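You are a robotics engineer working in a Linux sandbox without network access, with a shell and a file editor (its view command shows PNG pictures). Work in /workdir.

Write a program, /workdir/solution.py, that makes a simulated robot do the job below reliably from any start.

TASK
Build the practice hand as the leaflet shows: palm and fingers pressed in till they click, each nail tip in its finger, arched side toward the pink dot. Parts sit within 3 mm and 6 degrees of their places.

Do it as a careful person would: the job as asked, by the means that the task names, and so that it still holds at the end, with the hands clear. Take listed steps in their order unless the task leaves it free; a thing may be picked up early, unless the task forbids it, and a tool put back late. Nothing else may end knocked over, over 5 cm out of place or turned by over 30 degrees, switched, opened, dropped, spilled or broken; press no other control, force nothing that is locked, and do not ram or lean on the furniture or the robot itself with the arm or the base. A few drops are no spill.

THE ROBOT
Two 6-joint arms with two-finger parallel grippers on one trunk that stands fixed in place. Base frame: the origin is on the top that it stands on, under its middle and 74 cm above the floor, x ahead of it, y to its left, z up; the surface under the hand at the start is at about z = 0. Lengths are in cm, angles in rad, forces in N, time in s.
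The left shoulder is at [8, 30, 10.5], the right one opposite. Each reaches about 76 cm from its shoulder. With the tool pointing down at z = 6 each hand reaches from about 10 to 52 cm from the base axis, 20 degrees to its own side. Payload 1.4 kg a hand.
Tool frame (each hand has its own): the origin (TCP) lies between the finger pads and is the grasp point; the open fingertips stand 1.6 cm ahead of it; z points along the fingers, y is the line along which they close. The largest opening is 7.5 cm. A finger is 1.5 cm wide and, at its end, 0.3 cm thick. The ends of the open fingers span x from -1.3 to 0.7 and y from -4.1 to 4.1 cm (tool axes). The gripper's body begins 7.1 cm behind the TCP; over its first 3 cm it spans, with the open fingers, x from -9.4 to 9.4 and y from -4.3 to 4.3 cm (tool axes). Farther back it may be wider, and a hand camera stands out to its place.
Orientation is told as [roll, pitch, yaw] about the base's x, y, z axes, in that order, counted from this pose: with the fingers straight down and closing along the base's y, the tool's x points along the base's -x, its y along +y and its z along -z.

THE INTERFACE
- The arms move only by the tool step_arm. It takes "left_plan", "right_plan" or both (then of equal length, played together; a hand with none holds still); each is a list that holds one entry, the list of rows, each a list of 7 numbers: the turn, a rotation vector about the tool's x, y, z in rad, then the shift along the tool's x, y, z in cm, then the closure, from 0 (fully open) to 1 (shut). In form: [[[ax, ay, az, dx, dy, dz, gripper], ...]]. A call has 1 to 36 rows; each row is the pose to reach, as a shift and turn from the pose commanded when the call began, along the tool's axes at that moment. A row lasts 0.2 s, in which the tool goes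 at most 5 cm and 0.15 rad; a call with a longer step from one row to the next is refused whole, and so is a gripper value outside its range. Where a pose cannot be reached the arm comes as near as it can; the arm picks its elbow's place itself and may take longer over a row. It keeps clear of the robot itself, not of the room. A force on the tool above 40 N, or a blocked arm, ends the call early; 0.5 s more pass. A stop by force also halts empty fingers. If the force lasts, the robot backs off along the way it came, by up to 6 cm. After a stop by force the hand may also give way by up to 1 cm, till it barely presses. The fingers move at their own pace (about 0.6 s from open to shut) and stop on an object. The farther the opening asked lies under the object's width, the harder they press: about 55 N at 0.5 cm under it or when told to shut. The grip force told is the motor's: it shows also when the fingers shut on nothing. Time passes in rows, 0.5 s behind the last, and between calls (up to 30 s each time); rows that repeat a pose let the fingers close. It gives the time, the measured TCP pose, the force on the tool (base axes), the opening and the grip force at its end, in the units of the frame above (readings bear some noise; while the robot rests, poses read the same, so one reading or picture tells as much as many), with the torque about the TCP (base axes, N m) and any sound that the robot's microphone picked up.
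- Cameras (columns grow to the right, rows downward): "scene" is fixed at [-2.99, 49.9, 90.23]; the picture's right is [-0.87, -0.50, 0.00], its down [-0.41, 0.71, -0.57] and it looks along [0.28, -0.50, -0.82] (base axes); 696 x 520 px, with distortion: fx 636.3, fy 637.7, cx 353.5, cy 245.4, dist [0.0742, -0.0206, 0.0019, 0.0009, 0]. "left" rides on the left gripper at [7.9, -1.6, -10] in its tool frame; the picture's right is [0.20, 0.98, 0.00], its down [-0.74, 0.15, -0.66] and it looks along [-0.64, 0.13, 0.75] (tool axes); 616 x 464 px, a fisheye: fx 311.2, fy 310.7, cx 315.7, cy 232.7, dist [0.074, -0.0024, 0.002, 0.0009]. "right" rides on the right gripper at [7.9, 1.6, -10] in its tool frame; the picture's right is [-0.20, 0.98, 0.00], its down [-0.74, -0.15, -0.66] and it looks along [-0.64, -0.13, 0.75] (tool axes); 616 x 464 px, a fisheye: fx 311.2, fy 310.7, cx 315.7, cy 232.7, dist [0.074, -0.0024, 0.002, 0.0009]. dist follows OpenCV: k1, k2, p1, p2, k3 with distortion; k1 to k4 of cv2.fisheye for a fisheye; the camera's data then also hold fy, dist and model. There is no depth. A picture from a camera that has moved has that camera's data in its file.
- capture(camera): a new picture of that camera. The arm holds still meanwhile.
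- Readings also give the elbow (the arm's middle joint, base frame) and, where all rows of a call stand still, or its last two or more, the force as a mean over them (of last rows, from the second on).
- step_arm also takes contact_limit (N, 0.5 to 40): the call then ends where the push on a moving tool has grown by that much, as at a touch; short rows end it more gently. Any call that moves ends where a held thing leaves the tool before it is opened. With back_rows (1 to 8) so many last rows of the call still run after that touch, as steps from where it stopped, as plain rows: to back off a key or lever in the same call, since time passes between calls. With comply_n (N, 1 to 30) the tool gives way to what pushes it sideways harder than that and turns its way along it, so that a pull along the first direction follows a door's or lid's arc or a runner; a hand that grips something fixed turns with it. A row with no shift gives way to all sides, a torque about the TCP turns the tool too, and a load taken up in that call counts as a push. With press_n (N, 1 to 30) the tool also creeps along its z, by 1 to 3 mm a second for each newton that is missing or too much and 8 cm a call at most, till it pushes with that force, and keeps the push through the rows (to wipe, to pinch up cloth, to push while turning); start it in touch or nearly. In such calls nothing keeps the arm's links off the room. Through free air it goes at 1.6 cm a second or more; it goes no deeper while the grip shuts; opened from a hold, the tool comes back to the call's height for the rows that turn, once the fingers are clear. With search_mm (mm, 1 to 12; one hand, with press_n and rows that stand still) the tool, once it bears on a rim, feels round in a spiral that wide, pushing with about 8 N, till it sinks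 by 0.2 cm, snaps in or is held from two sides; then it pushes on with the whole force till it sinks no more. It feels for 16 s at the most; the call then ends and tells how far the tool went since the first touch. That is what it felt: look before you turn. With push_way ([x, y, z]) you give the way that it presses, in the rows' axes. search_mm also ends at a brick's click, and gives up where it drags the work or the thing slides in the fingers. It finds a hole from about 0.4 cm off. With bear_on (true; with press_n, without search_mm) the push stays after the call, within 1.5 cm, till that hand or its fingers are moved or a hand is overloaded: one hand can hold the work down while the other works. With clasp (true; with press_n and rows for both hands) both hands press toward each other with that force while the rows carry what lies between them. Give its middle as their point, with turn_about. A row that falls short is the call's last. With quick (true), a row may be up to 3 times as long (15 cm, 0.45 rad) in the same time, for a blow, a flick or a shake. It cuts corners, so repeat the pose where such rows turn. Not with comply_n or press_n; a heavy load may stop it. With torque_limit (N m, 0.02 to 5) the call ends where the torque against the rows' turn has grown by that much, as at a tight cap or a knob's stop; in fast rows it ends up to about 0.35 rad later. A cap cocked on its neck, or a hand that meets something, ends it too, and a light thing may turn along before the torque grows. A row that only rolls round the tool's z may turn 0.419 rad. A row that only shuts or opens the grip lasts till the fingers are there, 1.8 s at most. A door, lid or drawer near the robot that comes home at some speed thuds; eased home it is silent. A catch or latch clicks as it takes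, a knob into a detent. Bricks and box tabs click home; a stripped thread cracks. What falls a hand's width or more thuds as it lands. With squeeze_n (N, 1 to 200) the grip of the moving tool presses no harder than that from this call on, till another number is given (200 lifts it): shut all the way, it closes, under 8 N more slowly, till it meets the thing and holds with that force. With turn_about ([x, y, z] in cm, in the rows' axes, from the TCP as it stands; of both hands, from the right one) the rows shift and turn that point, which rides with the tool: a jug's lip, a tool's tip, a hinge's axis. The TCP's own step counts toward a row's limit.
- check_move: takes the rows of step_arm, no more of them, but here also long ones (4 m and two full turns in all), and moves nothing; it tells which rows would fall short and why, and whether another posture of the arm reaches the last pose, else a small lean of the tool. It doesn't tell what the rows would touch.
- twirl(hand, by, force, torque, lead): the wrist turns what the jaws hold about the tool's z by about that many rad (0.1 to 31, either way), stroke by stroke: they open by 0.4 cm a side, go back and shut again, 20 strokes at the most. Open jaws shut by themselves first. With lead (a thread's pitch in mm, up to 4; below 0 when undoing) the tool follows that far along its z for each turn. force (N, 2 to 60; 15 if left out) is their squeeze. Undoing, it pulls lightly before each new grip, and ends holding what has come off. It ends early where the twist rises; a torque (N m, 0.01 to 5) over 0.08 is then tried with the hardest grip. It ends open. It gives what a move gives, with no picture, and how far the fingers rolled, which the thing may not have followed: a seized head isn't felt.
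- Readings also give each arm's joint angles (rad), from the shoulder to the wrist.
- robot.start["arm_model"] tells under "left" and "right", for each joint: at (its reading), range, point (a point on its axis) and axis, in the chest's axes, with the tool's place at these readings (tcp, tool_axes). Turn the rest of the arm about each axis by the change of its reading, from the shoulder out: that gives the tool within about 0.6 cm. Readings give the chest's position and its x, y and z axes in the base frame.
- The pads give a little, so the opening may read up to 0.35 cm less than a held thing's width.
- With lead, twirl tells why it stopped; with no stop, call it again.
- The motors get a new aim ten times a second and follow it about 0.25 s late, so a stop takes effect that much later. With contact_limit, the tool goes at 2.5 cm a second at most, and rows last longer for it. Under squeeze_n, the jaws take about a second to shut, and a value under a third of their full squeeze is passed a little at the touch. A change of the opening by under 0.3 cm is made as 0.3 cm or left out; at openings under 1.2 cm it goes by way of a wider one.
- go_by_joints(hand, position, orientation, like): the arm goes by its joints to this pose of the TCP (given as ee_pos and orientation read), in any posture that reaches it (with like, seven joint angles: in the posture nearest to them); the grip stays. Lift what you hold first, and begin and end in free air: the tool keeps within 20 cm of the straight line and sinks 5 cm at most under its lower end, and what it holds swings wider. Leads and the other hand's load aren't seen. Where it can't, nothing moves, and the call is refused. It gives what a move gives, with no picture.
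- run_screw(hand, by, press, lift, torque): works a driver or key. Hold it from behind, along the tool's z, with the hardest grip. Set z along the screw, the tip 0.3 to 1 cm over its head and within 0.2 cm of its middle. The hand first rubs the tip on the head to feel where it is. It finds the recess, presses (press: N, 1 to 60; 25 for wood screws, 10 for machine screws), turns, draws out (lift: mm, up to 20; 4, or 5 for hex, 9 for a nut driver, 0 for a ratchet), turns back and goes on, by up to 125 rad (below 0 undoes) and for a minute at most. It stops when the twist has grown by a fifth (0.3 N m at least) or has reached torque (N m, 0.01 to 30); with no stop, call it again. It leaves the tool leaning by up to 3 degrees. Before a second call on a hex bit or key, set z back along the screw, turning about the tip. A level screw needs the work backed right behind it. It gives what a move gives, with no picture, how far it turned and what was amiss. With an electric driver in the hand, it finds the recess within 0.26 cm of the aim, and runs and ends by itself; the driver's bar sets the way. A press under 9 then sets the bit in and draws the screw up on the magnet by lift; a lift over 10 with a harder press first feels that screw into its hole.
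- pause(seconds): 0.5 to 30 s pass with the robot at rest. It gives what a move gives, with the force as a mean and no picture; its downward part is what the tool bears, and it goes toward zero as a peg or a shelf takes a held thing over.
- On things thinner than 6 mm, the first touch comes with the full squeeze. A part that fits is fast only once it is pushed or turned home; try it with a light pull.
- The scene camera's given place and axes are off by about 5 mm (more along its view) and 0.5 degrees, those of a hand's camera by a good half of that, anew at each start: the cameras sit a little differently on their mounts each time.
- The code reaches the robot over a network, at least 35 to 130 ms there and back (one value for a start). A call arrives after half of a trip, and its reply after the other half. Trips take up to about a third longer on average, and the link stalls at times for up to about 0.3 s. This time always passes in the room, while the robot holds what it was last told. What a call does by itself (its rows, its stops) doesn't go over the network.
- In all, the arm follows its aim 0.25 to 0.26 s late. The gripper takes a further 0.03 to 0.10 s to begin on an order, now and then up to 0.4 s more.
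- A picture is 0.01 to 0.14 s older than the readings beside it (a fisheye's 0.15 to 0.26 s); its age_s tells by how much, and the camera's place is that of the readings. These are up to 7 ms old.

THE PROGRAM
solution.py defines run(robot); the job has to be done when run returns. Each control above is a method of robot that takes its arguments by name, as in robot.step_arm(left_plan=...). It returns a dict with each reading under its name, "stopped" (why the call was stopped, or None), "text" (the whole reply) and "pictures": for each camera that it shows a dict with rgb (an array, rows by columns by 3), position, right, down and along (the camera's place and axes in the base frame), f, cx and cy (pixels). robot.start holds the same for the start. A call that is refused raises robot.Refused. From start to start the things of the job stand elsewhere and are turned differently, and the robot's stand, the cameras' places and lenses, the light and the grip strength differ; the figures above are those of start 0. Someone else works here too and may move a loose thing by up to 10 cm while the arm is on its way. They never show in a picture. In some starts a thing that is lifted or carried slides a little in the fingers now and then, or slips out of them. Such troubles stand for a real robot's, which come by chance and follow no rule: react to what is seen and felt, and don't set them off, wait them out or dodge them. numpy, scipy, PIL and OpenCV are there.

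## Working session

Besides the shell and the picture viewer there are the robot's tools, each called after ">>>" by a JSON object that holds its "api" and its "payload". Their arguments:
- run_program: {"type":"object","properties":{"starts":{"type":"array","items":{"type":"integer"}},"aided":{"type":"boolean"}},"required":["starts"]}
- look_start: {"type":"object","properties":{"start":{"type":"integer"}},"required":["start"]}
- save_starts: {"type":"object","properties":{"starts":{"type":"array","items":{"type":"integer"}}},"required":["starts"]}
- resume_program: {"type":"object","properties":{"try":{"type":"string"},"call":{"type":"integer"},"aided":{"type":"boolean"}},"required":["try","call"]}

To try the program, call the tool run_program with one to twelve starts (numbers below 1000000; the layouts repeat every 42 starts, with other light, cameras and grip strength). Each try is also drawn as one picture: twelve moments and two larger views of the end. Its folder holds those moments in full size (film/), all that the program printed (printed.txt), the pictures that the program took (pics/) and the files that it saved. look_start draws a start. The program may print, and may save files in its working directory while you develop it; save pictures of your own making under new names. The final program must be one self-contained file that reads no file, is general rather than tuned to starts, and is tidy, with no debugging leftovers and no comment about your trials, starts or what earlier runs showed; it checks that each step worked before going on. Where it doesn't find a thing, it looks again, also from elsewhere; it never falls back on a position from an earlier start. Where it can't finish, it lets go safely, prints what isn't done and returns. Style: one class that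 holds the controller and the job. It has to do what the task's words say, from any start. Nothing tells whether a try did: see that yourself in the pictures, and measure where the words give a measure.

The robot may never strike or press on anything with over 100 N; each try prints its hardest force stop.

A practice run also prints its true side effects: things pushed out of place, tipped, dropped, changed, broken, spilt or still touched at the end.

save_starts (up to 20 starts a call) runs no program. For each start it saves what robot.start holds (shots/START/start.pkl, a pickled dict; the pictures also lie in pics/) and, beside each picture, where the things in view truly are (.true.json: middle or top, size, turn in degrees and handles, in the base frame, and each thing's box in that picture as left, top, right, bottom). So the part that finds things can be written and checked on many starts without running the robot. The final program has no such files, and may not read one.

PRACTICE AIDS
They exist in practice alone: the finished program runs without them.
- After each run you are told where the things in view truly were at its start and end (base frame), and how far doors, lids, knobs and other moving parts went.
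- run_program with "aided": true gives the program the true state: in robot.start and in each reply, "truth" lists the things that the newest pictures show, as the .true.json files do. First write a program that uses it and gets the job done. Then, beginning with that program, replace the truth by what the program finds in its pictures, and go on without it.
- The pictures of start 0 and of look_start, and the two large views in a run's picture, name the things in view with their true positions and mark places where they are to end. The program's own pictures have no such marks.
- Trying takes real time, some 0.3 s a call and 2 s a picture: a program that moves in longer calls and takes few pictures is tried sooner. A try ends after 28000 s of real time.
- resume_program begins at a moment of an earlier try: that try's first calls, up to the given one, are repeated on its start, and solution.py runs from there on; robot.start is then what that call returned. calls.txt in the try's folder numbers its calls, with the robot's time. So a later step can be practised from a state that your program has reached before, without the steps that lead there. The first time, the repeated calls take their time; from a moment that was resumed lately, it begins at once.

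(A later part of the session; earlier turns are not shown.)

```bash
cd /workdir/dev; cat p60_plan.py
```

```text
    # ------------------------------------------------------------ choosing grips

    @staticmethod
    def pushing(arm, q, point, force):
        """How far the aims have to lie beyond the joints for the tool to bear on a point with a force (N)."""
        _, points, axes = chain(arm.name, q)
        return (np.cross(axes, point[..., None, :] - points) * force).sum(-1) / 100 / STIFFNESS

    def compliance(self, arm, q, point):
        """How far the aim has to run ahead for each newton of downward push (cm)."""
        return 100 * (self.pushing(arm, q, point, Z) ** 2 * STIFFNESS).sum(-1)

    def passing_costs(self, arm, tools, holds, ignore, care=0.1):
        """For each hold: how awkward its row of tool poses is for an arm; infinite if one can't be reached."""
        q = self.joints_for(arm, tools)
        slack, costs = margin(q).min(-1), np.full(len(q), np.inf)
        spans, other = np.array([(hold.opening, hold.width) for hold in holds]), self.other(arm)
        parked = self.arm_balls(other, self.rest_postures(other)[0])[-LINK_BALLS:] + [0, 0, 0, 1.0]
        for span in np.unique(spans[slack > 0.04], axis=0):
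            k = np.flatnonzero((slack > 0.04) & (spans == span).all(1))
            gaps = self.room(arm, q[k], ignore, list(set(span)), parked).min(-1)
            costs[k] = np.where(gaps > 0.02, 0.05 / slack[k] + care / (abs(gaps) + 0.06), np.inf)
        for T in [T for shunner, T in self.shunned if shunner is arm]:
            apart = inv(T) @ tools
            costs += 1.5 * np.exp(-norm(apart[..., :3, 3]) ** 2 / 25 - 5 * (3 - np.trace(apart[..., :3, :3], 0, -2, -1))).max(-1)
        return costs

    def pick_costs(self, arm, part, holds, T=None):
        tools = (self.where(part) if T is None else T) @ np.array([hold.T for hold in holds])
        tools = np.stack([tools @ shift(0, 0, -4), tools @ shift(0, 0, -1.5), tools, shift(0, 0, 2.5) @ tools], 1)
        return self.passing_costs(arm, tools, holds, [part]) + [hold.cost for hold in holds]

    def seat_pose(self, part):
        return self.where(self.things[SEATS[part.name].base]) @ SEATS[part.name].T

    def place_costs(self, arm, part, holds):
        """The cost of seating a part with each hold (rows) in each of its like turns (columns)."""
        place, seat, costs = SEATS[part.name], self.seat_pose(part), []
        for turned in part.kind.turns:
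            held = turned @ np.array([hold.T for hold in holds])
            way = [1.5 * place.aside + 2.3 * Z, 0.6 * place.aside + 1.2 * Z, -0.3 * Y, (0.3 - 2.5 * place.lean) * Y]
            tools = seat @ np.stack([held, held @ shift(0, 0, -1.5), held @ shift(0, 0, -3.5)]
                                    + [shift(*point + place.depth * Z) @ held for point in way], 1)
            cost = self.passing_costs(arm, tools, holds, [part], 0.25) + 0.8 * np.arccos(np.clip(-held[:, 2, 2], -1, 1)) ** 2
            if place.clicks:
                q = self.joints_for(arm, tools[:, 0])
                cost += self.press_costs(arm, q, seat[:3, 3])
            costs.append(cost)
        return np.transpose(costs)

    def press_costs(self, arm, q, point):
        return (6 * np.maximum(-margin(q + self.pushing(arm, q, point, -30 * Z)), 0)
                + 4 * np.maximum(self.compliance(arm, q, point) - 0.45, 0))

    def push_costs(self, arm, part, pushes):
        tools = self.where(part) @ np.array([push.T for push in pushes])
        costs = 2 * self.press_costs(arm, self.joints_for(arm, tools), app(self.where(part), pushes[0].point))
        tools = np.stack([tools @ shift(0, 0, -4), shift(0, 0, -HOVER) @ tools], 1)
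        return costs + self.passing_costs(arm, tools, pushes, [part], 0.25) + [push.cost for push in pushes]

    def resting_place(self, arm, part, hold, slant):
        """A pose on the table, clear of other things, in which a held part can be let go and is best taken again.

        With `slant`, the part may stand aslant by about that much, to tip over from there.
        """
        count = 2000
        rests = np.array([rest @ turned for rest in part.kind.rests for turned in part.kind.turns])
        rests = rests[self.rng.integers(len(rests), size=count)] @ pose(rz(self.rng.uniform(-np.pi, np.pi, count) * part.kind.rolls))
        slants = self.rng.normal(0, slant, (count, 3)) * [1, 1, 0]
        places = pose(rz(self.rng.uniform(-np.pi, np.pi, count)) @ rexp(slants), self.rng.uniform([18, -35, 0], [48, 35, 0], (count, 3)))
        places = places @ rests
        places[:, 2, 3] -= app(places, part.kind.mesh.corners)[..., 2].min(1)
        clear = gap_to_prisms(carried(places, part.kind.balls), self.obstacles(arm, [part]), 8.0)
        tools = places @ hold.T
        tools = np.stack([shift(0, 0, 4) @ tools, tools, tools @ shift(0, 0, -4)], 1)
        costs = self.passing_costs(arm, tools, [hold] * count, [part]) + np.where(clear > 2 + 3 * slant, -0.2 * clear, np.inf)
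        best = places[self.shortlist(costs + 0.03 * norm(places[:, :3, 3] - OPEN_TABLE) + 3 * norm(slants), 6)]
        return min(best, key=lambda T: 0 if slant else self.choose_pick(part, T).cost, default=None)

    def choose_pick(self, part, T=None):
        """The arm and the hold to take a part with, if any; it is handed over where no hold does for both ends."""
        holds, choices = part.kind.holds, []
        picks = {hand: self.pick_costs(arm, part, holds, T) for hand, arm in self.arms.items()}
        for hand, arm in self.arms.items():
            k = np.flatnonzero(np.isfinite(picks[hand]))
            if len(k):
                costs = picks[hand][k] + np.minimum(self.place_costs(arm, part, [holds[i] for i in k]).min(1), 100)
                choices.append((costs.min(), arm, holds[k[costs.argmin()]]))
        if choices and min(choice[0] for choice in choices) > HANDOVER_COST + 1.5:
            for hand, arm in self.arms.items():
                passing = self.plan_handover(arm, part, holds, picks[hand])
                if passing:
                    choices.append((passing.cost, arm, passing.given))
        cost, arm, hold = min(choices, key=lambda choice: choice[0], default=(np.inf, None, None))
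        return SimpleNamespace(cost=cost, arm=arm, hold=hold)

    def shortlist(self, costs, count):
        order = np.argsort(costs + self.rng.uniform(0, 1, len(costs)))[:count]
        return order[np.isfinite(costs[order])]

    def pair_costs(self, arm, holds, others):
        """How tight it gets for each hold of an arm (rows) beside each hold of the other arm (columns)."""
        a, b = (np.array([carried(hold.T, gripper_balls(hand, hold.opening, hold.width)) for hold in some])
                for hand, some in ((arm.name, holds), (OTHER[arm.name], others)))
        for balls in (a, b):
            balls[:, -BODY_BALLS:, 3] += 0.5
        gaps = np.array([(cdist(balls[:, :3], b[..., :3].reshape(-1, 3)) - balls[:, 3:]).min(0) for balls in a])
        gaps = (gaps.reshape(len(a), len(b), -1) - b[..., 3]).min(-1)
        return np.where(gaps > 0.45, HANDOVER_COST + 0.5 / np.maximum(gaps - 0.25, 0.2), np.inf)

    def plan_handover(self, giver, part, holds, costs):
        """Two holds that leave each other room, and a place in the air where both arms reach them.

        The taker's hold either serves for seating the part, or for giving it back to a hold that does.
        """
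        taker, takes = self.other(giver), part.kind.holds
        own = np.array([hold.cost for hold in takes])
        onward, back = (self.place_costs(arm, part, takes).min(1) + own for arm in (taker, giver))
        gives, taken, best = self.shortlist(costs, 45), self.shortlist(onward, 45), self.shortlist(back, 30)
        returned = {}
        if len(best):
            spare = self.rng.permutation(len(takes))[:110]
            via = self.pair_costs(taker, [takes[j] for j in spare], [takes[j] for j in best]) + back[best] + own[spare, None]
            returned = {j: takes[best[row.argmin()]] for j, row in zip(spare, via) if row.min() < onward[j]}
            onward[spare] = np.minimum(onward[spare], via.min(1))
            taken = np.union1d(taken, spare)
        if not len(gives) or not len(taken):
            return None
        pairs = costs[gives, None] + self.pair_costs(giver, [holds[i] for i in gives], [takes[j] for j in taken]) + onward[taken]
        for _ in range(25):
            i, j = np.unravel_index(pairs.argmin(), pairs.shape)
            if not np.isfinite(pairs[i, j]):
                break
            given, take = holds[gives[i]], takes[taken[j]]
            place = self.meeting_place(giver, part, given, take)
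            if place is not None and taken[j] in returned and self.meeting_place(taker, part, take, returned[taken[j]]) is None:
                pairs[:, j] = np.inf
            elif place is not None:
                return SimpleNamespace(cost=pairs[i, j], given=given, taken=take, place=place)
            pairs[:, j] += 0.3
            pairs[i, j] = np.inf
        return None

    def meeting_place(self, giver, part, given, taken):
        taker, back = self.other(giver), np.array([np.eye(4), shift(0, 0, -5)])

        def reach(places):
            give, take = (self.joints_for(arm, places[:, None] @ hold.T @ back) for arm, hold in ((giver, given), (taker, taken)))
            return give, take, np.minimum(margin(give), margin(take)).min(1)

        low, high = np.array([[20, -15, 14], [42, 18, 36]])
        places = pose(Rotation.random(3000, self.rng).as_matrix(), self.rng.uniform(low, high, (3000, 3)))
        places = places[np.argsort(-reach(places)[2])[:50]]
        near = places[:, None] @ nudge(self.rng.normal(0, [3, 3, 3, 0.2, 0.2, 0.2], (1500, 6))).reshape(50, 30, 4, 4)
        near[..., :3, 3] = np.clip(near[..., :3, 3], low, high)
        places = np.vstack([places, near[np.arange(50), reach(near.reshape(-1, 4, 4))[2].reshape(50, 30).argmax(1)]])
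        give, take, slack = reach(places)
        k = np.flatnonzero(slack > 0.12)
        if not len(k):
            return None
        a, b = self.arm_balls(giver, give[k, 0])[:, JAW_BALLS:, None], self.arm_balls(taker, take[k, 0])[:, None, -LINK_BALLS:]
        c, d = self.arm_balls(taker, take[k, 0])[:, JAW_BALLS:, None], self.arm_balls(giver, give[k, 0])[:, None, -LINK_BALLS:]
        gaps = np.min([(norm(a[..., :3] - b[..., :3]) - a[..., 3] - b[..., 3]).min((1, 2)),
                       (norm(c[..., :3] - d[..., :3]) - c[..., 3] - d[..., 3]).min((1, 2)),
                       self.room(giver, give[k], [part], None, NOBODY).min(1),
                       self.room(taker, take[k], [part], None, NOBODY).min(1),
                       gap_to_prisms(np.c_[places[k, :3, 3], np.full(len(k), 8.0)][:, None], self.obstacles(giver, [part]))], 0)
        merit = np.where(gaps > 2.5, np.minimum(slack[k], 0.4) - 0.01 * places[k, 2, 3], -np.inf)
        return places[k[merit.argmax()]] if np.isfinite(merit.max()) else None

    def shoves(self, part, count=500):
        """Pushes along the table that keep a part clear of other things: where they touch, their strokes, its poses."""
        T = self.where(part)
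        skin = app(T, cloud(part.kind.mesh, part.kind.tone)[::3]) * [1, 1, 0]
        middle, size = skin.mean(0), 0.7 * norm(skin.std(0))
        heading, aside, length = self.rng.uniform([-np.pi, 0.1, 2.5], [np.pi, 0.9, 9], (count, 3)).T
        along, across = np.moveaxis(skin @ rz(heading), -1, 0)[:2]
        line = across.min(1) + aside * np.ptp(across, axis=1)
        touches = skin[(along + 100 * (abs(across - line[:, None]) > 0.3)).argmin(1)]
        strokes = rz(heading)[:, :, 0] * length[:, None]
        places, yaws, poses = np.tile(middle, (count, 1)), np.zeros(count), []
        for _ in range(8):
            lever, step = (rz(yaws) @ (touches - middle)[..., None])[..., 0], strokes / 8
            slide = (size ** 2 * step + lever * (lever * step).sum(1)[:, None]) / (size ** 2 + norm(lever)[:, None] ** 2)
            places, yaws = places + slide, yaws + np.cross(lever, slide)[:, 2] / size ** 2
            poses.append(pose(rz(yaws), places) @ shift(*-middle) @ T)
        poses = np.stack(poses, 1)
        solids = self.obstacles(self.arms["left"], [part])
        gaps = gap_to_prisms(carried(poses, part.kind.balls), solids)
        least = min(gap_to_prisms(carried(T, part.kind.balls), solids) - 0.1, 1.2)
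        merit = np.minimum(gaps[:, -1], 4) - 0.1 * norm(places - OPEN_TABLE) + self.rng.uniform(0, 3, count)
        k = np.argsort(-merit)
        k = k[(gaps[k].min(1) > least) & (abs(yaws[k]) < 1.3)]
        return touches[k], strokes[k], poses[k]

    def plan_shove(self, part):
        """A push with shut jaws that should leave a part where it can be taken, or nearer to that."""
        T, plans = self.where(part), []
        for touch, stroke, poses in zip(*self.shoves(part)):
            lean = np.c_[self.rng.uniform(-0.6, 0.6, (150, 2)), np.zeros(150)]
            R = rexp(lean) @ rz(self.rng.uniform(-np.pi, np.pi, 150)) @ DOWN
            tools = pose(R, touch + 0.6 * Z - R @ [0.05, 0, 1.46])
            tools = tools[gap_to_prisms(carried(shift(*-unit(stroke)) @ tools, gripper_balls("left", 0)),
                                        placed(part.kind.prisms, T)) > 0.1]
            starts, ends = shift(*-1.8 * unit(stroke)) @ tools, shift(*stroke) @ tools
            rows = np.stack([starts @ shift(0, 0, -4), starts, (starts + ends) / 2, ends, shift(0, 0, 4) @ ends], 1)
            holds = [SimpleNamespace(T=inv(T) @ start, opening=0.0, width=0.0) for start in starts]
            costs = {hand: self.passing_costs(arm, rows, holds, [part]) for hand, arm in self.arms.items()}
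            hand = min(costs, key=lambda hand: costs[hand].min(initial=np.inf))
            if np.isfinite(costs[hand]).any():
                picks = [min(self.pick_costs(arm, part, part.kind.holds, after).min() for arm in self.arms.values())
                         for after in poses[[4, 7]]]
                cost = costs[hand].min() + np.minimum(picks, 8).sum() + 0.3 * norm(poses[-1, :3, 3] - OPEN_TABLE)
                plans.append(SimpleNamespace(cost=cost, arm=self.arms[hand],
                                             hold=holds[costs[hand].argmin()], stroke=stroke + 1.8 * unit(stroke), after=poses[-1]))
            if len(plans) == 20:
                break
        return min(plans, key=lambda plan: plan.cost, default=None)
```

```bash
cd /workdir/dev; cat p70_hands.py p80_job.py
```

```text
    # ------------------------------------------------------------ taking and handing over

    def close_in(self, arm, part, hold):
        """Brings the jaws to a hold on a part, by sight."""
        def tool(back=0.0):
            return self.where(part) @ hold.T @ shift(0, 0, -back)

        subject = part.parent if getattr(part.parent, "name", "").endswith("rack") else part
        eyes = [arm, part.parent] if self.is_arm(part.parent) else [arm]
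        self.ready_jaws(arm, hold.opening)
        self.travel(arm, self.joints_for(arm, tool(4)), [self.joints_for(arm, tool())])
        if not (self.study(eyes, subject, self.family(part), SLIGHT)
                and (self.shows(part) or self.recognise(self.fit.pics, part, self.family(part), UNSEATED, [JARRED] * 12))):
            subject.sure = False
            raise Trouble(f"the {part.name} isn't where it was")
        subject.sure = True
        self.check_roll(subject)
        if self.room(arm, self.joints_for(arm, tool()), [part]) < -0.25:
            raise Trouble(f"no room for the jaws at the {part.name}")
        flip, trim = pose(rx(np.pi)), np.zeros(3)
        run = self.run_up(arm, tool(2.2) @ flip, flip, oval(1, 1, 0, count=600))
        for start, back, near, strokes in ((3.2, 2.2, 0.4, 3), (2.2, 0, 0.2, 4)):
            for _ in range(strokes):
                self.peck(arm, np.array([tool(start), tool(back)]) @ shift(*trim), run)
                self.settle()
                miss = app(inv(tool(back)), self.where(arm)[:3, 3])
                print('   close_in miss', back, miss * 10)  # DEV
                trim -= 0.75 * miss * (1 if back or miss[2] > -0.5 else np.array([1, 1, 0]))
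                if norm(miss) < near and abs(miss @ tool()[2, :3]) < 0.7 * near or norm(miss) > 3:
                    break
            if norm(miss) > 1.75 * near:
                self.glide(arm, tool(4))
                raise Trouble(f"the jaws don't get to the {part.name}")

    def grasp(self, arm, part, hold):
        T = inv(self.where(arm)) @ self.where(part)
        arm.closure = 1.0
        for squeeze, rows in ((5, 7), (200, 3)):
            self.play({arm.name: [arm.aim] * rows}, squeeze_n=squeeze)
        print('   grasp width', arm.opening, hold.width)  # DEV
        if not max(hold.width - 0.7, EMPTY) < arm.opening < hold.width + 0.4:
            (part.parent or part).sure = False
            self.release(arm, hold.opening)
            raise Trouble(f"the jaws didn't close on the {part.name}")
        self.put(part, arm, shift(0, -app(T, hold.point)[1], 0) @ T, IN_SEAT)
        self.loosen(part, self.in_hand(part))
        arm.held, arm.hold = part, hold

    def release(self, arm, opening):
        """Opens the jaws and draws them back."""
        arm.held = arm.hold = None
        self.set_jaws(arm, opening)
        self.glide(arm, self.where(arm) @ shift(0, 0, -4))

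    @staticmethod
    def in_hand(part, slide=1, pivot=1, twisted=1):
        """How far a held part may have slid, pivoted and twisted between the pads."""
        into = adjoint(inv(part.T) @ shift(0.05, 0, 0.85))
        return into @ np.diag(np.square([0.15 * slide, 0.08, 0.15 * slide, 0.045 * twisted, 0.09 * pivot, 0.045 * twisted])) @ into.T

    def check_held(self, eyes, part, about=()):
        """Sees how a part sits in the jaws, where it may have slid; a nail held flat shows only to the other hand."""
        if part.parent.hold.width < 0.5 and len(eyes) == 1:
            return
        wider = [self.in_hand(part, 2, 4, 1), self.in_hand(part, 3, 2, 4)] * 14
        if not self.study(eyes, part, about, self.in_hand(part), wider):
            part.unseen += 1
            self.things["stand"].sure &= not about
            raise Trouble(f"the {part.name} doesn't show in the jaws")
        part.unseen = 0
        self.check_roll(part)

    def pick(self, arm, part, hold):
        place = SEATS[part.name]
        rise = 0.4 + (place.depth if part.parent is self.things[place.base] else PEG)
        part.missed += 1
        self.close_in(arm, part, hold)
        self.grasp(arm, part, hold)
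        part.clicked, part.pushed, part.unseen, part.missed = False, 0, 0, 0
        self.glide(arm, shift(0, 0, rise) @ self.where(arm), pace=0.1)
        self.glide(arm, shift(0, 0, 2) @ self.where(arm))
        self.check_held([arm], part)

    def present_hold(self, arm):
        return SimpleNamespace(**dict(vars(arm.hold), T=inv(arm.held.T)))

    def hand_over(self, giver, plan):
        part, taker = giver.held, self.other(giver)
        self.travel(giver, self.joints_for(giver, plan.place @ plan.given.T))
        self.check_held([giver], part)
        self.close_in(taker, part, plan.taken)
        self.grasp(taker, part, plan.taken)
        self.release(giver, plan.given.opening)
        self.check_held([taker, giver], part)

    def lay_down(self, arm):
        """Sets the held part down on a free spot of the table."""
        part, hold = arm.held, self.present_hold(arm)
        for slant in (0.0, 0.3, 1.2):
            rest = self.resting_place(arm, part, hold, slant)
            if rest is not None:
                break
        else:
            raise Trouble(f"no way to set the {part.name} down")
        self.travel(arm, self.joints_for(arm, shift(0, 0, 4) @ rest @ hold.T))
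        self.glide(arm, shift(0, 0, -0.3) @ rest @ hold.T, pace=0.12)
        self.settle()
        rest[:2, 3] = self.where(part)[:2, 3]
        self.lay_found(part, rest, 0.4, 0.05)
        part.sure = False
        if slant or part.unseen:
            self.lose(part)
        self.release(arm, hold.opening)

    def shove(self, part):
        """Pushes a part that can't be taken as it lies."""
        plan, part.missed = part.parent is None and self.plan_shove(part), 0
        if not plan:
            raise Trouble(f"no way to take the {part.name}", 3)
        print('shove', plan.arm.name, '%.1f' % plan.cost, plan.stroke, fmt(twist(inv(self.where(part)) @ plan.after)))  # DEV
        self.close_in(plan.arm, part, plan.hold)
        end = shift(*plan.stroke) @ self.where(plan.arm)
        self.lay_found(part, plan.after, 1.0, 0.2)
        part.sure = False
        self.glide(plan.arm, end, pace=0.12)
        self.glide(plan.arm, shift(*-unit(plan.stroke)) @ end, shift(*(4 * Z - unit(plan.stroke))) @ end)
        self.ready_jaws(plan.arm, FULL_OPENING)

    # ------------------------------------------------------------ seating

    def run_up(self, arm, top, held, aside):
        """A joint motion to lead into a stroke down the z of `top`, so that no joint sticks or turns back in it."""
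        ends = self.joints_for(arm, top @ np.array([np.eye(4), shift(0, 0, -1)]) @ held)
        offsets = self.rng.uniform(-1, 1, (600, 6)) * [0.25, 0.25, 0.5, 0.04, 0.04, 0.06]
        offsets[:, :3] += 0.55 * aside + 1.3 * Z
        runs, slope = ends[0] - self.joints_for(arm, top @ nudge(offsets) @ held), ends[1] - ends[0]
        along = np.where(abs(slope) > 0.003, runs * np.sign(slope), abs(runs))
        merit = np.minimum(along / [0.012, 0.02, 0.02, 0.02, 0.02, 0.02], 1).sum(1)
        merit += 100 * np.minimum(margin(ends[0] - runs) - 0.02, 0) + 8 * np.minimum(self.room(arm, ends[0] - runs) - 0.4, 0)
        return runs[merit.argmax()]

    def peck(self, arm, tools, run):
        """One smooth stroke through two tool poses, after drawing back by the run-up."""
        lag = np.where(run < 0, *self.lags(arm, arm.q))
        top, bottom = self.joints_for(arm, tools, lag)
        back = np.linspace(arm.q, top, 3)[1:].tolist() + np.linspace(top, top - run, 4)[1:].tolist()
        stroke = np.linspace(top, bottom, max(5, int(3.5 * norm(tools[1, :3, 3] - tools[0, :3, 3]))))[1:]
        rows = np.vstack([back, top - run, np.linspace(top - run, top, 7)[1:], stroke, bottom])
        return self.play({arm.name: np.vstack([self.led(arm, rows[:6]), rows[6:] + lag])})

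    def offset(self, part):
        return twist(inv(self.seat_pose(part)) @ self.where(part))

    def is_in(self, part):
        offset = self.offset(part)
        return offset[2] < SEATS[part.name].depth - 0.3 and norm(offset[:2]) < 0.33

    def wriggle(self, arm, part):
        """Bears lightly on a part that has caught the rim of its seat, and turns it to and fro till it slips in."""
        start = self.where(part)
        give = self.pushing(arm, arm.q, start[:3, 3], -3 * Z)
        for before, after in zip((0, 1, -1, 2, -2, 3), (1, -1, 2, -2, 3, -3)):
            tools = start @ pose(rz(0.05 * np.linspace(before, after, 5)[1:])) @ inv(part.T)
            self.play({arm.name: np.clip(self.led(arm, self.joints_for(arm, tools)) + give, LOW, HIGH)})
            print('   wriggle', after, fmt(self.offset(part) - SEATS[part.name].depth * np.eye(6)[2]))  # DEV
            if self.is_in(part) or norm(self.offset(part)[:2]) > 0.3:
                break

    def square_up(self, arm, part):
        """Turns a part that stands in its seat to the middle of its play."""
        turned = pose(rz(-np.clip(self.offset(part)[5], -0.05, 0.05) * np.linspace(0.25, 1, 4)))
        self.follow({arm.name: self.joints_for(arm, self.where(part) @ turned @ inv(part.T))}, 0.12, learn=False)
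        print('   square', fmt(self.offset(part)))  # DEV

    def enter(self, arm, part, eyes):
        """Pecks at a seat till the part is in its mouth, correcting by sight after each stroke."""
        place, trim, aloft = SEATS[part.name], np.zeros(6), True
        about = self.family(self.things[place.base])
        mouth = shift(0, 0, place.depth)
        run = self.run_up(arm, self.seat_pose(part) @ mouth, inv(part.T), place.aside)
        for attempt in range(10):
            heights, front = ((0.8, 0.4), 2 * place.lean) if aloft else ((0.25, -0.65), 0)
            around = 0.05 * np.sqrt(max(attempt - 3, 0)) * (rz(2.4 * attempt) @ X)
            frames = self.seat_pose(part) @ mouth @ pose(None, np.outer(heights, Z) - front * Y + around)
            self.peck(arm, frames @ nudge(trim) @ shift(0, 0 if aloft else place.lean, 0) @ inv(part.T), run)
            self.settle()
            miss = twist(inv(frames[1]) @ self.where(part))
            self.recognise([self.capture(eye.name) for eye in eyes], part, about, self.in_hand(part))
            offset = self.offset(part) - twist(mouth)
            print('   peck', attempt, 'miss', fmt(miss), 'off', fmt(offset))  # DEV
            if not aloft and not self.is_in(part) and offset[2] < -0.06 and norm(offset[:2]) < 0.15:
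                self.wriggle(arm, part)
            if self.is_in(part):
                return
            if offset[2] > (1.6 if aloft else 0.6) or norm(trim[:3]) > 2.5 or (aloft and attempt == 3):
                break
            trim -= 0.7 * miss * (1 if aloft else np.array([1, 1, 0, 0, 0, 0.5]))
            aloft &= norm(miss[:3]) > 0.5
        self.glide(arm, shift(0, 0, 2.5) @ self.where(arm))
        raise Trouble(f"the {part.name} doesn't go into its place")

    def press(self, arm, tool, point, forces):
        """Bears down on a point in ever harder pulses, till a click is heard or the tool slides past its due pose."""
        q, self.sounds = self.joints_for(arm, tool), []
        give, most = self.pushing(arm, q, point, -Z), LONGEST_LEAD / self.compliance(arm, q, point)
        for force in np.unique(np.minimum(forces, most)):
            pulse = np.r_[np.arange(2, force - 2, 3.5), force, force - 1, force, np.arange(force - 3, 2, -4.5), 2, 2]
            whole = self.play({arm.name: np.clip(q + pulse[:, None] * give, LOW, HIGH)})
            print('   press %.0f' % force, 'c %.2f' % (24 / most), (self.where(arm) - tool)[:3, 3] * 10, self.sounds)  # DEV
            if "snap" in self.sounds or not whole or (tool - self.where(arm))[2, 3] > 0.45:
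                break

    def clicked(self):
        return [sound for sound in self.sounds if sound != "thud"][-1:] == ["snap"]

    def insert(self, arm):
        part, other = arm.held, self.other(arm)
        place = SEATS[part.name]
        base = self.things[place.base]
        turned = part.kind.turns[self.place_costs(arm, part, [self.present_hold(arm)]).argmin()]
        self.reframe(part, inv(turned))

        def tool(height, aside=0.0, yaw=0.0):
            return self.seat_pose(part) @ pose(rz(yaw), height * Z + aside * place.aside) @ inv(part.T)

        way = self.joints_for(arm, np.array([tool(place.depth + 2.3, 1.5), tool(place.depth), tool(0), tool(0) @ shift(0, 0, -4)]))
        self.travel(arm, way[0], way)
        mouth = self.seat_pose(part) @ shift(0, 0, place.depth)
        points = app(mouth, np.stack(grid([-0.6, 0.6], [-0.5], [0.1, 0.8, 1.5]), -1))
        own = unit((tool(place.depth) @ self.cameras[arm.name].T)[:3, 3] - mouth[:3, 3])
        for reach in ((11, 20), (20, 28)):
            if self.watch(other, points, reach, (0.15, 0.9), [part], self.arm_balls(arm, way),
                          lambda ways: norm(np.cross(ways, own)) - 0.5 * ways @ mouth[:3, 1]):
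                break
        eyes, about = [arm, other], self.family(base)
        self.check_held(eyes, part, about)
        if not self.shows(base):
            self.things["stand"].sure = False
            raise Trouble(f"the {base.name} isn't where it was")
        self.glide(arm, tool(place.depth + 1.5, 0.5))
        self.sounds, part.maybe_seated = [], True
        self.enter(arm, part, eyes)
        for attempt in range(3):
            height, yaw = self.offset(part)[[2, 5]]
            ease = 0.2 * (attempt > 0 and height < place.depth - 0.8)
            self.follow({arm.name: self.line(arm, tool(height + ease, 0, yaw), tool(-0.3, 0, yaw))}, 0.12, learn=False)
            self.study(eyes, part, about, self.in_hand(part))
            print('   down', fmt(self.offset(part)))  # DEV
            if self.offset(part)[2] < 0.4:
                break
        height = self.offset(part)[2]
        if not self.is_in(part):
            self.glide(arm, shift(0, 0, place.depth + 2 - height) @ self.where(arm))
            raise Trouble(f"the {part.name} doesn't slide into its place")
        if abs(self.offset(part)[5]) > 0.017 and not self.clicked():
            self.square_up(arm, part)
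        if place.clicks and not self.clicked():
            self.press(arm, shift(0, 0, -height) @ self.where(arm), self.seat_pose(part)[:3, 3], GRIP_FORCES)
        self.put(part, base, place.T, UNSEATED)
        self.release(arm, arm.hold.opening)
        self.settle()
        self.judge([self.capture(eye.name) for eye in eyes], part, height)

    def judge(self, pics, part, highest):
        """Sees whether a part is in its seat, how high it stands there, and whether it is home."""
        place, heights = SEATS[part.name], np.arange(0, max(highest, 0) + 0.25, 0.35)
        base, merits = self.things[place.base], []
        for height in heights:
            self.put(part, base, place.T @ shift(0, 0, height), UNSEATED)
            merits.append(self.quality(self.match(pics, self.family(part)), part) if len(heights) > 1 else 1)
        self.put(part, base, place.T @ shift(0, 0, heights[np.argmax(merits)]), UNSEATED)
        if not self.recognise(pics, part, self.family(part), UNSEATED):
            self.lose(part)
            raise Trouble(f"the {part.name} doesn't show in its place")
        offset = self.offset(part)
        print('   released', fmt(offset), self.sounds)  # DEV
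        part.sure, part.clicked = True, self.clicked() or (part.clicked and "pop" not in self.sounds)
        part.home = part.clicked if place.clicks else offset[2] < 0.15
        part.home &= norm(offset[:3]) < 0.3 and norm(offset[3:5]) < 0.1
        if part.home:
            self.put(part, base, place.T, IN_SEAT)
        else:
            self.check_roll(part)

    def inspect_seat(self, part):
        """Takes a fresh look at a part's seat, with a free hand."""
        place, seat = SEATS[part.name], self.seat_pose(part)
        family = self.family(self.things[place.base])
        pic = self.look_at(app(seat, part.kind.balls[:, :3]), (14, 24), (0.1, 0.6), family, lambda ways: -ways @ seat[:3, 1])
        if pic is None:
            raise Trouble(f"no view of the {part.name}'s place")
        self.judge([pic], part, place.depth)

    def push_home(self, part):
        """Presses on the top of a part that stands in its seat, with shut jaws."""
        pushes, place = part.kind.pushes, SEATS[part.name]
        costs = {hand: self.push_costs(arm, part, pushes) for hand, arm in self.arms.items()}
        arm = self.arms[min(costs, key=lambda hand: costs[hand].min())]
        if not np.isfinite(costs[arm.name].min()):
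            raise Trouble(f"no way to press on the {part.name}")
        push, height = pushes[costs[arm.name].argmin()], self.offset(part)[2]
        print('   push', arm.name, '%.1f' % costs[arm.name].min(), push.T[:3, 2], push.T[:3, 0])  # DEV
        self.close_in(arm, part, push)
        part.pushed += 1
        tool = shift(0, 0, -HOVER - height) @ self.where(part) @ push.T
        self.follow({arm.name: self.line(arm, tool)}, 0.1, learn=False)
        self.press(arm, tool, app(self.where(part), push.point), TOP_FORCES if place.clicks else (4,))
        self.glide(arm, shift(0, 0, 1.5) @ self.where(arm), shift(0, 0, 1.5) @ self.where(arm) @ shift(0, 0, -3))
        self.inspect_seat(part)

    # ------------------------------------------------------------ the job

    def advance(self, part):
        """Does the next thing that brings a part nearer to its place."""
        if not self.things["stand"].sure:
            return self.locate(self.things["stand"])
        if self.is_arm(part.parent):
            arm, hold = part.parent, self.present_hold(part.parent)
            if part.unseen >= 3:
                return self.lay_down(arm)
            cost = self.place_costs(arm, part, [hold]).min()
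            plan = cost > 5.5 and self.plan_handover(arm, part, [hold], np.zeros(1))
            print('held %.1f' % cost, plan and '%.1f' % plan.cost)  # DEV
            if plan and plan.cost < cost:
                return self.hand_over(arm, plan)
            return self.insert(arm) if cost < 9 else self.lay_down(arm)
        base = self.things[SEATS[part.name].base]
        if part.parent is base and not part.sure:
            return self.inspect_seat(part)
        if part.parent is base and (part.clicked or (part.pushed < 3 and abs(self.offset(part)[5]) < 0.5)):
            return self.push_home(part)
        if not self.is_found(part) and part.maybe_seated:
            part.maybe_seated = False
            return self.inspect_seat(part)
        if part.parent is not base and not (self.is_found(part) and (part.parent or part).sure):
            self.locate(part)
        choice = self.choose_pick(part)
        if choice.hold is None or (part.missed >= 3 and part.parent is None):
            return self.shove(part)
        print('pick', part.name, choice.arm.name, '%.1f' % choice.cost, 'tool z', choice.hold.T[:3, 2], 'y', choice.hold.T[:3, 1])  # DEV
        return self.pick(choice.arm, part, choice.hold)

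    def mount(self, part):
        tries, self.sounds, self.shunned = TRIES, [], []
        while tries > 0:
            tries -= 1
            try:
                self.advance(part)
            except Trouble as trouble:
                print(f"{part.name}: {trouble}")
                tries -= trouble.weight - 1
                self.shunned += [(arm, self.where(arm)) for arm in self.arms.values()]
            if part.home:
                return
        raise Trouble(f"the {part.name} couldn't be put in its place")

    def stand_clear(self):
        """Sets down what is still held, and takes both hands away from the work."""
        for _ in range(3):
            for arm in self.arms.values():
                try:
                    if arm.held is not None:
                        self.lay_down(arm)
                    self.park(arm)
                except Trouble as trouble:
                    print(trouble)

    def build(self):
        try:
            self.survey()
            self.checkpoint('survey')  # DEV
            for name in SEATS:
                self.mount(self.things[name])
                self.checkpoint(name)  # DEV
            for name in STEPS[-1]:  # a last look at each nail, which also shows that its finger still stands
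                self.things[name].home = self.things[name].sure = False
                self.mount(self.things[name])
        except Trouble as trouble:
            print(trouble)
        self.stand_clear()
        missing = [name for name in SEATS if not self.things[name].home]
        print("Not done: " + ", ".join(missing) if missing else "The hand is built.")


def run(robot):
    HandBuilder(robot).build()
```

```bash
cd /workdir/dev; cat dev.py whole.py build.py blind.py mock.py bl.sh
```

```text
from lib import *
from truth import truth
def truth_things(tr):
    "name -> world pose, in my frames"
    out={}; R=lambda t:rz(t['yaw']*d2r); med=[]
    for t in tr:
        n=t['name']; c=np.array(t['centre'],float); flat=pose(R(t),[c[0],c[1],0])
        if n=='hand stand': out['stand']=flat
        elif 'leaflet' in n: out['leaflet']=flat@shift(0,-9.65,0)
        elif 'rack' in n or n=='wrist piece': out[n]=flat
        elif n=='wrist cuff': out['cuff']=flat
        elif n=='palm': out[n]=pose(R(t)@rx(1.655),c)@shift(1.3,0,-4)
        elif n=='thumb': out[n]=pose(R(t)@rx(86*d2r)@rz(.18),c)@shift(.55,0,-2.2)
        elif n=='short finger': out[n]=pose(R(t)@rx(-np.pi/2),c)@shift(0,0,-2.2)
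        elif 'nail' in n and 'tip rack' not in out: out['tip rack']=flat@shift(-3.4*(list(NAIL_TONES).index(n.split()[0])-2),0,0)
    return out
KID={id(k):n for n,k in KINDS.items()}
class Pick(pickle.Pickler):
    def persistent_id(s,o): return KID.get(id(o))
class Unpick(pickle.Unpickler):
    def persistent_load(s,n): return KINDS[n]
def snap(run,n,cls=None):
    d,P,args=Unpick(open(rundir(run)+f'/s{int(n):03d}.pkl','rb')).load(); cls=cls or Quiet; s=cls.__new__(cls); vars(s).update(d); s.snapping=False
    for t in s.things.values(): vars(t).setdefault('missed',0)
    pics=[s.develop(p['name'],dict(p,rgb=cv2.imdecode(p['png'],1))) for p in P]; s.lenses={h:pics[0] for h in SIDE}; return s,pics,args
class Counter:
    def __init__(s,robot,n=0): s.r=robot; s.n=n; s.start=robot.start; s.Refused=robot.Refused; s.true={}
    def __getattr__(s,k):
        f=getattr(s.r,k)
        def g(**kw):
            s.n+=1; r=f(**kw)
            for n in {t['name'] for t in r.get('truth') or ()}: s.true[n]=[t for t in r['truth'] if t['name']==n]
            new={x:r[x] for x in r if x not in s.start and x not in('truth','pictures','text','taken') and 'mean' not in x and 'joints allow' not in x and 'so far' not in x}
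            if new or r.get('stopped'): print('      !',s.n,k,r.get('stopped'),new)
            return r
        return g
class Dev(HandBuilder):
    n=0
    def save_pic(s,pic,tag,**kw):
        d={k:v for k,v in pic.items() if k not in('soft','items','balls')}; cam=s.cameras[pic['name']]
        d.update(tag=tag,eye=s.where(cam),mount=cam.T,gains=s.gains[pic['name']],arms={h:dict(q=a.q,aim=a.aim,opening=a.opening,T=s.where(a)) for h,a in s.arms.items()},things={t.name:s.where(t) for t in s.found()},time=s.reply['time'],**kw)
        pickle.dump(d,open(f'p{s.n:03d}.pkl','wb')); s.n+=1
    shots=0
    def snapshot(s,pics,*args):
        if pics[0] is None or not s.snapping: return
        d={k:v for k,v in vars(s).items() if k not in('robot','fit','lenses','reply')}
        P=[dict({k:v for k,v in p.items() if k not in('soft','items','balls','rgb')},png=cv2.imencode('.png',p['rgb'])[1]) for p in pics]
        with open(f's{s.shots+1:03d}.pkl','wb') as f: Pick(f).dump((d,P,args))
    snapping=True
    def seen(s,pics,fit,body,attempt):
        q=s.quality(fit,body); s.shots+=1
        print(f'      look {s.shots} {body.name[:6]} q{q:.2f} try{attempt} strain {fit.strain:.0f}',' '.join(f'{i.pic["name"][0]}:{i.body.name[:4]}{i.score*100:.0f}/{i.count}' for i in fit.items if i.count>15))
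        ims=[]
        for p in pics:
            c=project(p,app(inv(s.where(s.cameras[p['name']]))@s.where(body),body.kind.mesh.corners)); m=(c.max(0)+c.min(0))/2; r=max((c.max(0)-c.min(0)).max()*0.6,55)
            m=np.clip(m,r if r<230 else 230,[616-min(r,230),464-min(r,230)])
            ims.append(draw(p,fit.items,400,np.r_[m-r,m+r],f'{s.shots} {p["name"]}',rad=10))
        cv2.imwrite(f'l{s.shots:03d}.jpg',sheet(ims,2))
    def overlay(s,pic,text):
        s.shots+=1; items=[i for i in s.stage(pic) if not s.is_arm(i.body)]; cv2.imwrite(f'l{s.shots:03d}.jpg',draw(pic,items,616,[0,0,616,464],f'{s.shots} {text}',rad=8))
    def searched(s,pic,things,finds):
        s.overlay(pic,'search'); out=[]
        for t in things:
            f=sorted([x[:2] for x in finds if x[2] is t])[::-1]
            if f: out.append(t.name[:5]+('+' if t.T is not None else '-')+','.join('%.1f/%.0f'%(a,b*100) for a,b in f[:2]))
        print(f'      search {s.shots}',' '.join(out))
    def leaflet_seen(s,pic,best):
        t=s.things['leaflet']; t.T=best[1]; s.overlay(pic,'leaflet'); t.T=None; print(f'      leaflet {s.shots} {best[0]:.2f}')
    def compare(s,tr):
        W=truth_things(tr); out=[]
        for n,t in s.things.items():
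            if t.parent is not None: continue
            if t.T is None: out.append(n[:5]+':LOST')
            elif n in W:
                c=t.kind.mesh.corners.mean(0); out.append('%s:%.1f,%.0f'%(n[:5],norm(app(t.T,c)-app(W[n],c)),min(norm(rlog((inv(W[n])@t.T@M)[:3,:3])) for M in t.kind.turns)/d2r))
        print('errors',' '.join(out))
    def from_truth(s,tr):
        W=truth_things(tr)
        s.unseen=[]
        for n,k in KINDS.items():
            if n in W: s.lay(s.things[n],W[n],0.3,0.04)
        for n,(rack,T) in RACKED.items():
            if rack in W: s.put(s.things[n],s.things[rack],T,IN_SEAT)
    def checkpoint(s,tag):
        d={k:v for k,v in vars(s).items() if k not in('robot','fit')}; d['calls']=s.robot.n; f=open(f'c_{tag.replace(" ","_")}.pkl','wb'); Pick(f).dump(d); f.close(); print(f'== checkpoint {tag}: call {s.robot.n} t={s.reply["time"]:.0f}',flush=True)
        if tag=='survey': s.compare(truth(start_no()%42))
        elif tag in SEATS and s.robot.true: print('   TRUE',tag,s.true_offset(tag),'stand',s.robot.true['hand stand'][0]['centre'][:2],s.robot.true['hand stand'][0]['yaw'])
    def true_offset(s,n):
        T=truth_things(s.robot.true['hand stand'])['stand']; name={'cuff':'wrist cuff','index finger':'medium finger','ring finger':'medium finger','middle finger':'long finger'}.get(n,n+' tip'*('nail' in n))
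        seat=lambda n: np.eye(4) if n=='stand' else seat(SEATS[n].base)@SEATS[n].T
        c=KINDS[n].mesh.corners; c=app(seat(n),(c.max(0)+c.min(0))/2)
        if name not in s.robot.true: return '?'
        t=min(s.robot.true[name],key=lambda t:norm(app(inv(T),t['centre'])-c)); yaw=t['yaw']-s.robot.true['hand stand'][0]['yaw']
        return '%.0f,%.0f,%.0f/%.0f'%(*(10*(app(inv(T),t['centre'])-c)),(yaw+90)%180-90 if n in('cuff','wrist piece') else (yaw+180)%360-180)
    def verdict(s):
        s.robot.capture(camera='scene'); print('END',' '.join(n[:3]+':'+s.true_offset(n) for n in SEATS))
    @classmethod
    def restore(c,robot,run,tag):
        s=c.__new__(c); d=Unpick(open(rundir(run)+f'/c_{tag.replace(" ","_")}.pkl','rb')).load(); s.robot=Counter(robot,d.pop('calls')); vars(s).update(d)
        for t in s.things.values(): t.kind=KINDS[t.name]
        return s
class Quiet(Dev):
    def seen(s,pics,fit,body,attempt): s.last=(s.quality(fit,body),attempt,fit)
    def searched(s,pic,things,finds): s.finds=finds
def start_no(): return int(os.getcwd().split('start')[-1])
def quiet(f,keep=14):
    "full log to log.txt, only the gist to stdout"
    import contextlib,traceback
    with open('log.txt','w',buffering=1) as o, contextlib.redirect_stdout(o):
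        try: f()
        except Exception: traceback.print_exc(file=o)
    L=open('log.txt').read().splitlines()
    print('\n'.join([l[:110] for l in L if not l.startswith((' ','==','pick','held','errors','shove','R '))][-keep:]+[l for l in L if l.startswith('==')][-1:]))
import sys; sys.path.insert(0,'/workdir/dev')
from dev import *
def job(robot):
    s=Dev(Counter(robot)); s.build(); s.verdict()
def run(robot):
    quiet(lambda: job(robot),8)
import glob
def source():
    s=''.join(open(f).read() for f in sorted(glob.glob('/workdir/dev/p[0-9][0-9]_*.py')))
    return ''.join(l for l in s.splitlines(True) if not l.rstrip().endswith('# DEV'))
if __name__=='__main__':
    open('/workdir/solution.py','w').write(source())
from dev import *
from mock import Mock
import io,contextlib
class Blind(Dev):
    "perfect arms and eyes: tests planning only"
    def setup(s,n):
        s.from_truth(truth(n)); s.t=0; s.width=0; s.notes=[]; s.unseen=placed([BACK_WALL],s.things['stand'].T)
        for a in s.arms.values(): a.q=a.aim=s.rest_postures(a)[0]; a.synced=True; a.friction*=1e-6; a.error*=0
        for t in s.things.values(): t.sure=True
    def play(s,aims,**o):
        for h,rows in aims.items():
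            a=s.arms[h]; rows=s.short_rows(a,rows); a.q=a.aim=rows[-1]; s.t+=0.2*len(rows)+.5
            if margin(rows).min()<-0.01 and 'squeeze_n' not in o: s.notes.append('LIMIT%.2f'%margin(rows).min())
            a.opening=FULL_OPENING*(1-a.closure) if a.closure<1 else s.width
        return True
    def follow(s,ways,pace=1.0,hold=2,learn=True): return super().follow(ways,pace,hold,False)
    def grasp(s,arm,part,hold): s.width=hold.width if arm.held is None else arm.opening; return super().grasp(arm,part,hold)
    def settle(s): s.t+=.6
    def capture(s,n): s.t+=2; return None
    def recognise(s,*a,**k): return True
    def shows(s,*a): return True
    def locate(s,p): p.sure=True
    def match(s,*a): return NS(items=[])
    def press(s,*a): s.sounds=['snap']
    def watch(s,arm,*a,**k):
        r=super().watch(arm,*a,**k)
        if not r: s.notes.append('noeye')
        return r
    def hand_over(s,*a): s.notes.append('H'); return super().hand_over(*a)
    def push_home(s,*a): s.width=0; return super().push_home(*a)
    def shove(s,*a): s.width=0; s.notes.append('S'); return super().shove(*a)
    def lay_down(s,*a): s.notes.append('L'); return super().lay_down(*a)
    def insert(s,arm):
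        s.notes.append('%s%.1f'%(arm.name[0]+'E'*(arm.hold.cost==3),s.place_costs(arm,arm.held,[s.present_hold(arm)]).min())); return super().insert(arm)
    def advance(s,p):
        try: super().advance(p)
        except Trouble as e:
            s.notes.append('<'+str(e)[:22]+'>')
            if sum(n[0]=='<' for n in s.notes)>2: raise RuntimeError('x')
            raise
if __name__=='__main__':
  for n in map(int,sys.argv[1:]):
    s=Blind(Mock(n)); s.setup(n); out=[]; t0=time.time()
    for step in STEPS:
        for name in step:
            p=s.things[name]; s.notes=[]
            try:
                if not s.is_found(p): raise Trouble('?')
                with contextlib.redirect_stdout(io.StringIO()): s.mount(p)
                if SEATS[name].clicks:
                    c=min(s.push_costs(a,p,p.kind.pushes).min() for a in s.arms.values())
                    if c>2.5: s.notes.append('push%.1f'%c)
            except (Trouble,RuntimeError) as e:
                s.notes.append('FAIL' if s.notes else '?'); s.put(p,s.things[SEATS[name].base],SEATS[name].T,IN_SEAT); s.shunned=[]
                for a in s.arms.values(): a.q=a.aim=s.rest_postures(a)[0]; a.held=None
            out.append(name[:2]+':'+','.join(s.notes))
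    print(n,' '.join(out),'%.0f/%.0f'%(s.t,time.time()-t0),flush=True)
from lib import *
import runpy
class Mock:
    class Refused(Exception): pass
    def __init__(s,n):
        s.start=pickle.load(open(f'/workdir/shots/{n}/start.pkl','rb')); s.t=0; s.w={h:7.5 for h in SIDE}; s.calls=0
        s.T={h:pose(Rotation.from_euler('xyz',s.start[h+'_orientation']).as_matrix()@DOWN,s.start[h+'_ee_pos']) for h in SIDE}
    def reply(s):
        r=dict(s.start,stopped=None,time=s.t,text=''); s.calls+=1
        for h in SIDE: r[h+'_ee_pos']=s.T[h][:3,3].tolist(); r[h+'_orientation']=Rotation.from_matrix(s.T[h][:3,:3]@DOWN).as_euler('xyz').tolist(); r[h+'_grip_width']=s.w[h]
        return r
    def step_arm(s,**k):
        for h in SIDE:
            if h+'_plan' in k:
                R=np.array(k[h+'_plan'][0]); assert 1<=len(R)<=36 and 0<=R[:,6].min() and R[:,6].max()<=1; T=np.concatenate([[np.eye(4)],pose(rexp(R[:,:3]),R[:,3:6])]); d=twist(inv(T[:-1])@T[1:])
                assert norm(d[:,:3]).max()<5 and norm(d[:,3:]).max()<0.15,d
                assert margin(ik(h,s.T[h]@T)).min()>-0.035,ik(h,s.T[h]@T)
                s.T[h]=s.T[h]@T[-1]; s.w[h]=7.5*(1-R[-1,6]); n=len(R)
        s.t+=0.2*n+0.5; return s.reply()
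    def go_by_joints(s,hand,position,orientation): s.T[hand]=pose(Rotation.from_euler('xyz',orientation).as_matrix()@DOWN,position); s.t+=1; return s.reply()
    def pause(s,seconds): s.t+=seconds; return s.reply()
    def capture(s,camera): return s.start
if __name__=='__main__':
    n=int(sys.argv[1]); os.makedirs(f'/tmp/m_start{n}',exist_ok=True); os.chdir(f'/tmp/m_start{n}'); m=Mock(n); t=time.time(); runpy.run_path('/workdir/solution.py')['run'](m); print('sim',m.t,'calls',m.calls,'cpu',time.time()-t)
sort -n /tmp/b0.txt /tmp/b1.txt | sed -E 's/ [a-z]{2}:[lr][01]\.[0-9]( |$)/ /g;s/ [a-z]{2}:[lr][01]\.[0-9]( |$)/ /g; s/ (pa|th|sh):H,[lr][01]\.[0-9]( |$)/ /g; s/ (pa|th|sh):H,[lr][01]\.[0-9]( |$)/ /g;s/ [a-z]{2}:[lr][01]\.[0-9]( |$)/ /g' | cut -c1-300
```

```bash
cd /workdir/dev; export OMP_NUM_THREADS=1 OPENBLAS_NUM_THREADS=1; (python blind.py 2 20 0 4 6 8 10 12 14 16 18 22 24 26 28 30 32 34 36 38 40 > /tmp/b0.txt 2>&1 &); timeout 560 python blind.py 17 1 3 5 7 9 11 13 15 19 21 23 25 27 29 31 33 35 37 39 41 > /tmp/b1.txt 2>&1; bash bl.sh
```

```text
                                                    ~~~~~~~^^^
                                                    ~~~~~~~^^^
                     ^^^^^^^^^^^^^
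                     ^^^^^^^^^^^^^
           ~~~~~~~~~^^^^^^^^^^^^^^^^^^^^^^^^^^^^^^^
           ~~~~~~~~~^^^^^^^^^^^^^^^^^^^^^^^^^^^^^^^
         ~~~~~~~~~~~~~~~^^^
         ~~~~~~~~~~~~~~~^^^
    fit = self.match(self.fit.pics, [part])
    fit = self.match(self.fit.pics, [part])
    return self.pick(choice.arm, part, choice.hold)
    return self.pick(choice.arm, part, choice.hold)
    self.advance(part)
    self.advance(part)
    self.check_roll(subject)
    self.check_roll(subject)
    self.close_in(arm, part, hold)
    self.close_in(arm, part, hold)
    try: super().advance(p)
    try: super().advance(p)
    with contextlib.redirect_stdout(io.StringIO()): s.mount(p)
    with contextlib.redirect_stdout(io.StringIO()): s.mount(p)
    ~~~~~~~~~~~~^^^^^^
    ~~~~~~~~~~~~^^^^^^
    ~~~~~~~~~~~~~^^^^^^^^^^^^^^^^^
    ~~~~~~~~~~~~~^^^^^^^^^^^^^^^^^
    ~~~~~~~~~~~~~~~^^^^^^^^^
    ~~~~~~~~~~~~~~~^^^^^^^^^
  File "/workdir/dev/blind.py", line 36, in advance
  File "/workdir/dev/blind.py", line 36, in advance
  File "/workdir/dev/blind.py", line 49, in <module>
  File "/workdir/dev/blind.py", line 49, in <module>
  File "all", line 1485, in check_roll
  File "all", line 1485, in check_roll
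  File "all", line 1951, in close_in
  File "all", line 1951, in close_in
  File "all", line 2011, in pick
  File "all", line 2011, in pick
  File "all", line 2275, in advance
  File "all", line 2275, in advance
  File "all", line 2282, in mount
  File "all", line 2282, in mount
AttributeError: 'NoneType' object has no attribute 'pics'
AttributeError: 'NoneType' object has no attribute 'pics'
Traceback (most recent call last):
Traceback (most recent call last):
1 cu:r1.0,noeye wr:l0.5,noeye th:H,r2.3 sh:H,H,r1.3 1181/31
17 cu:r0.9,noeye sh:H,H,r1.0 1154/24
```

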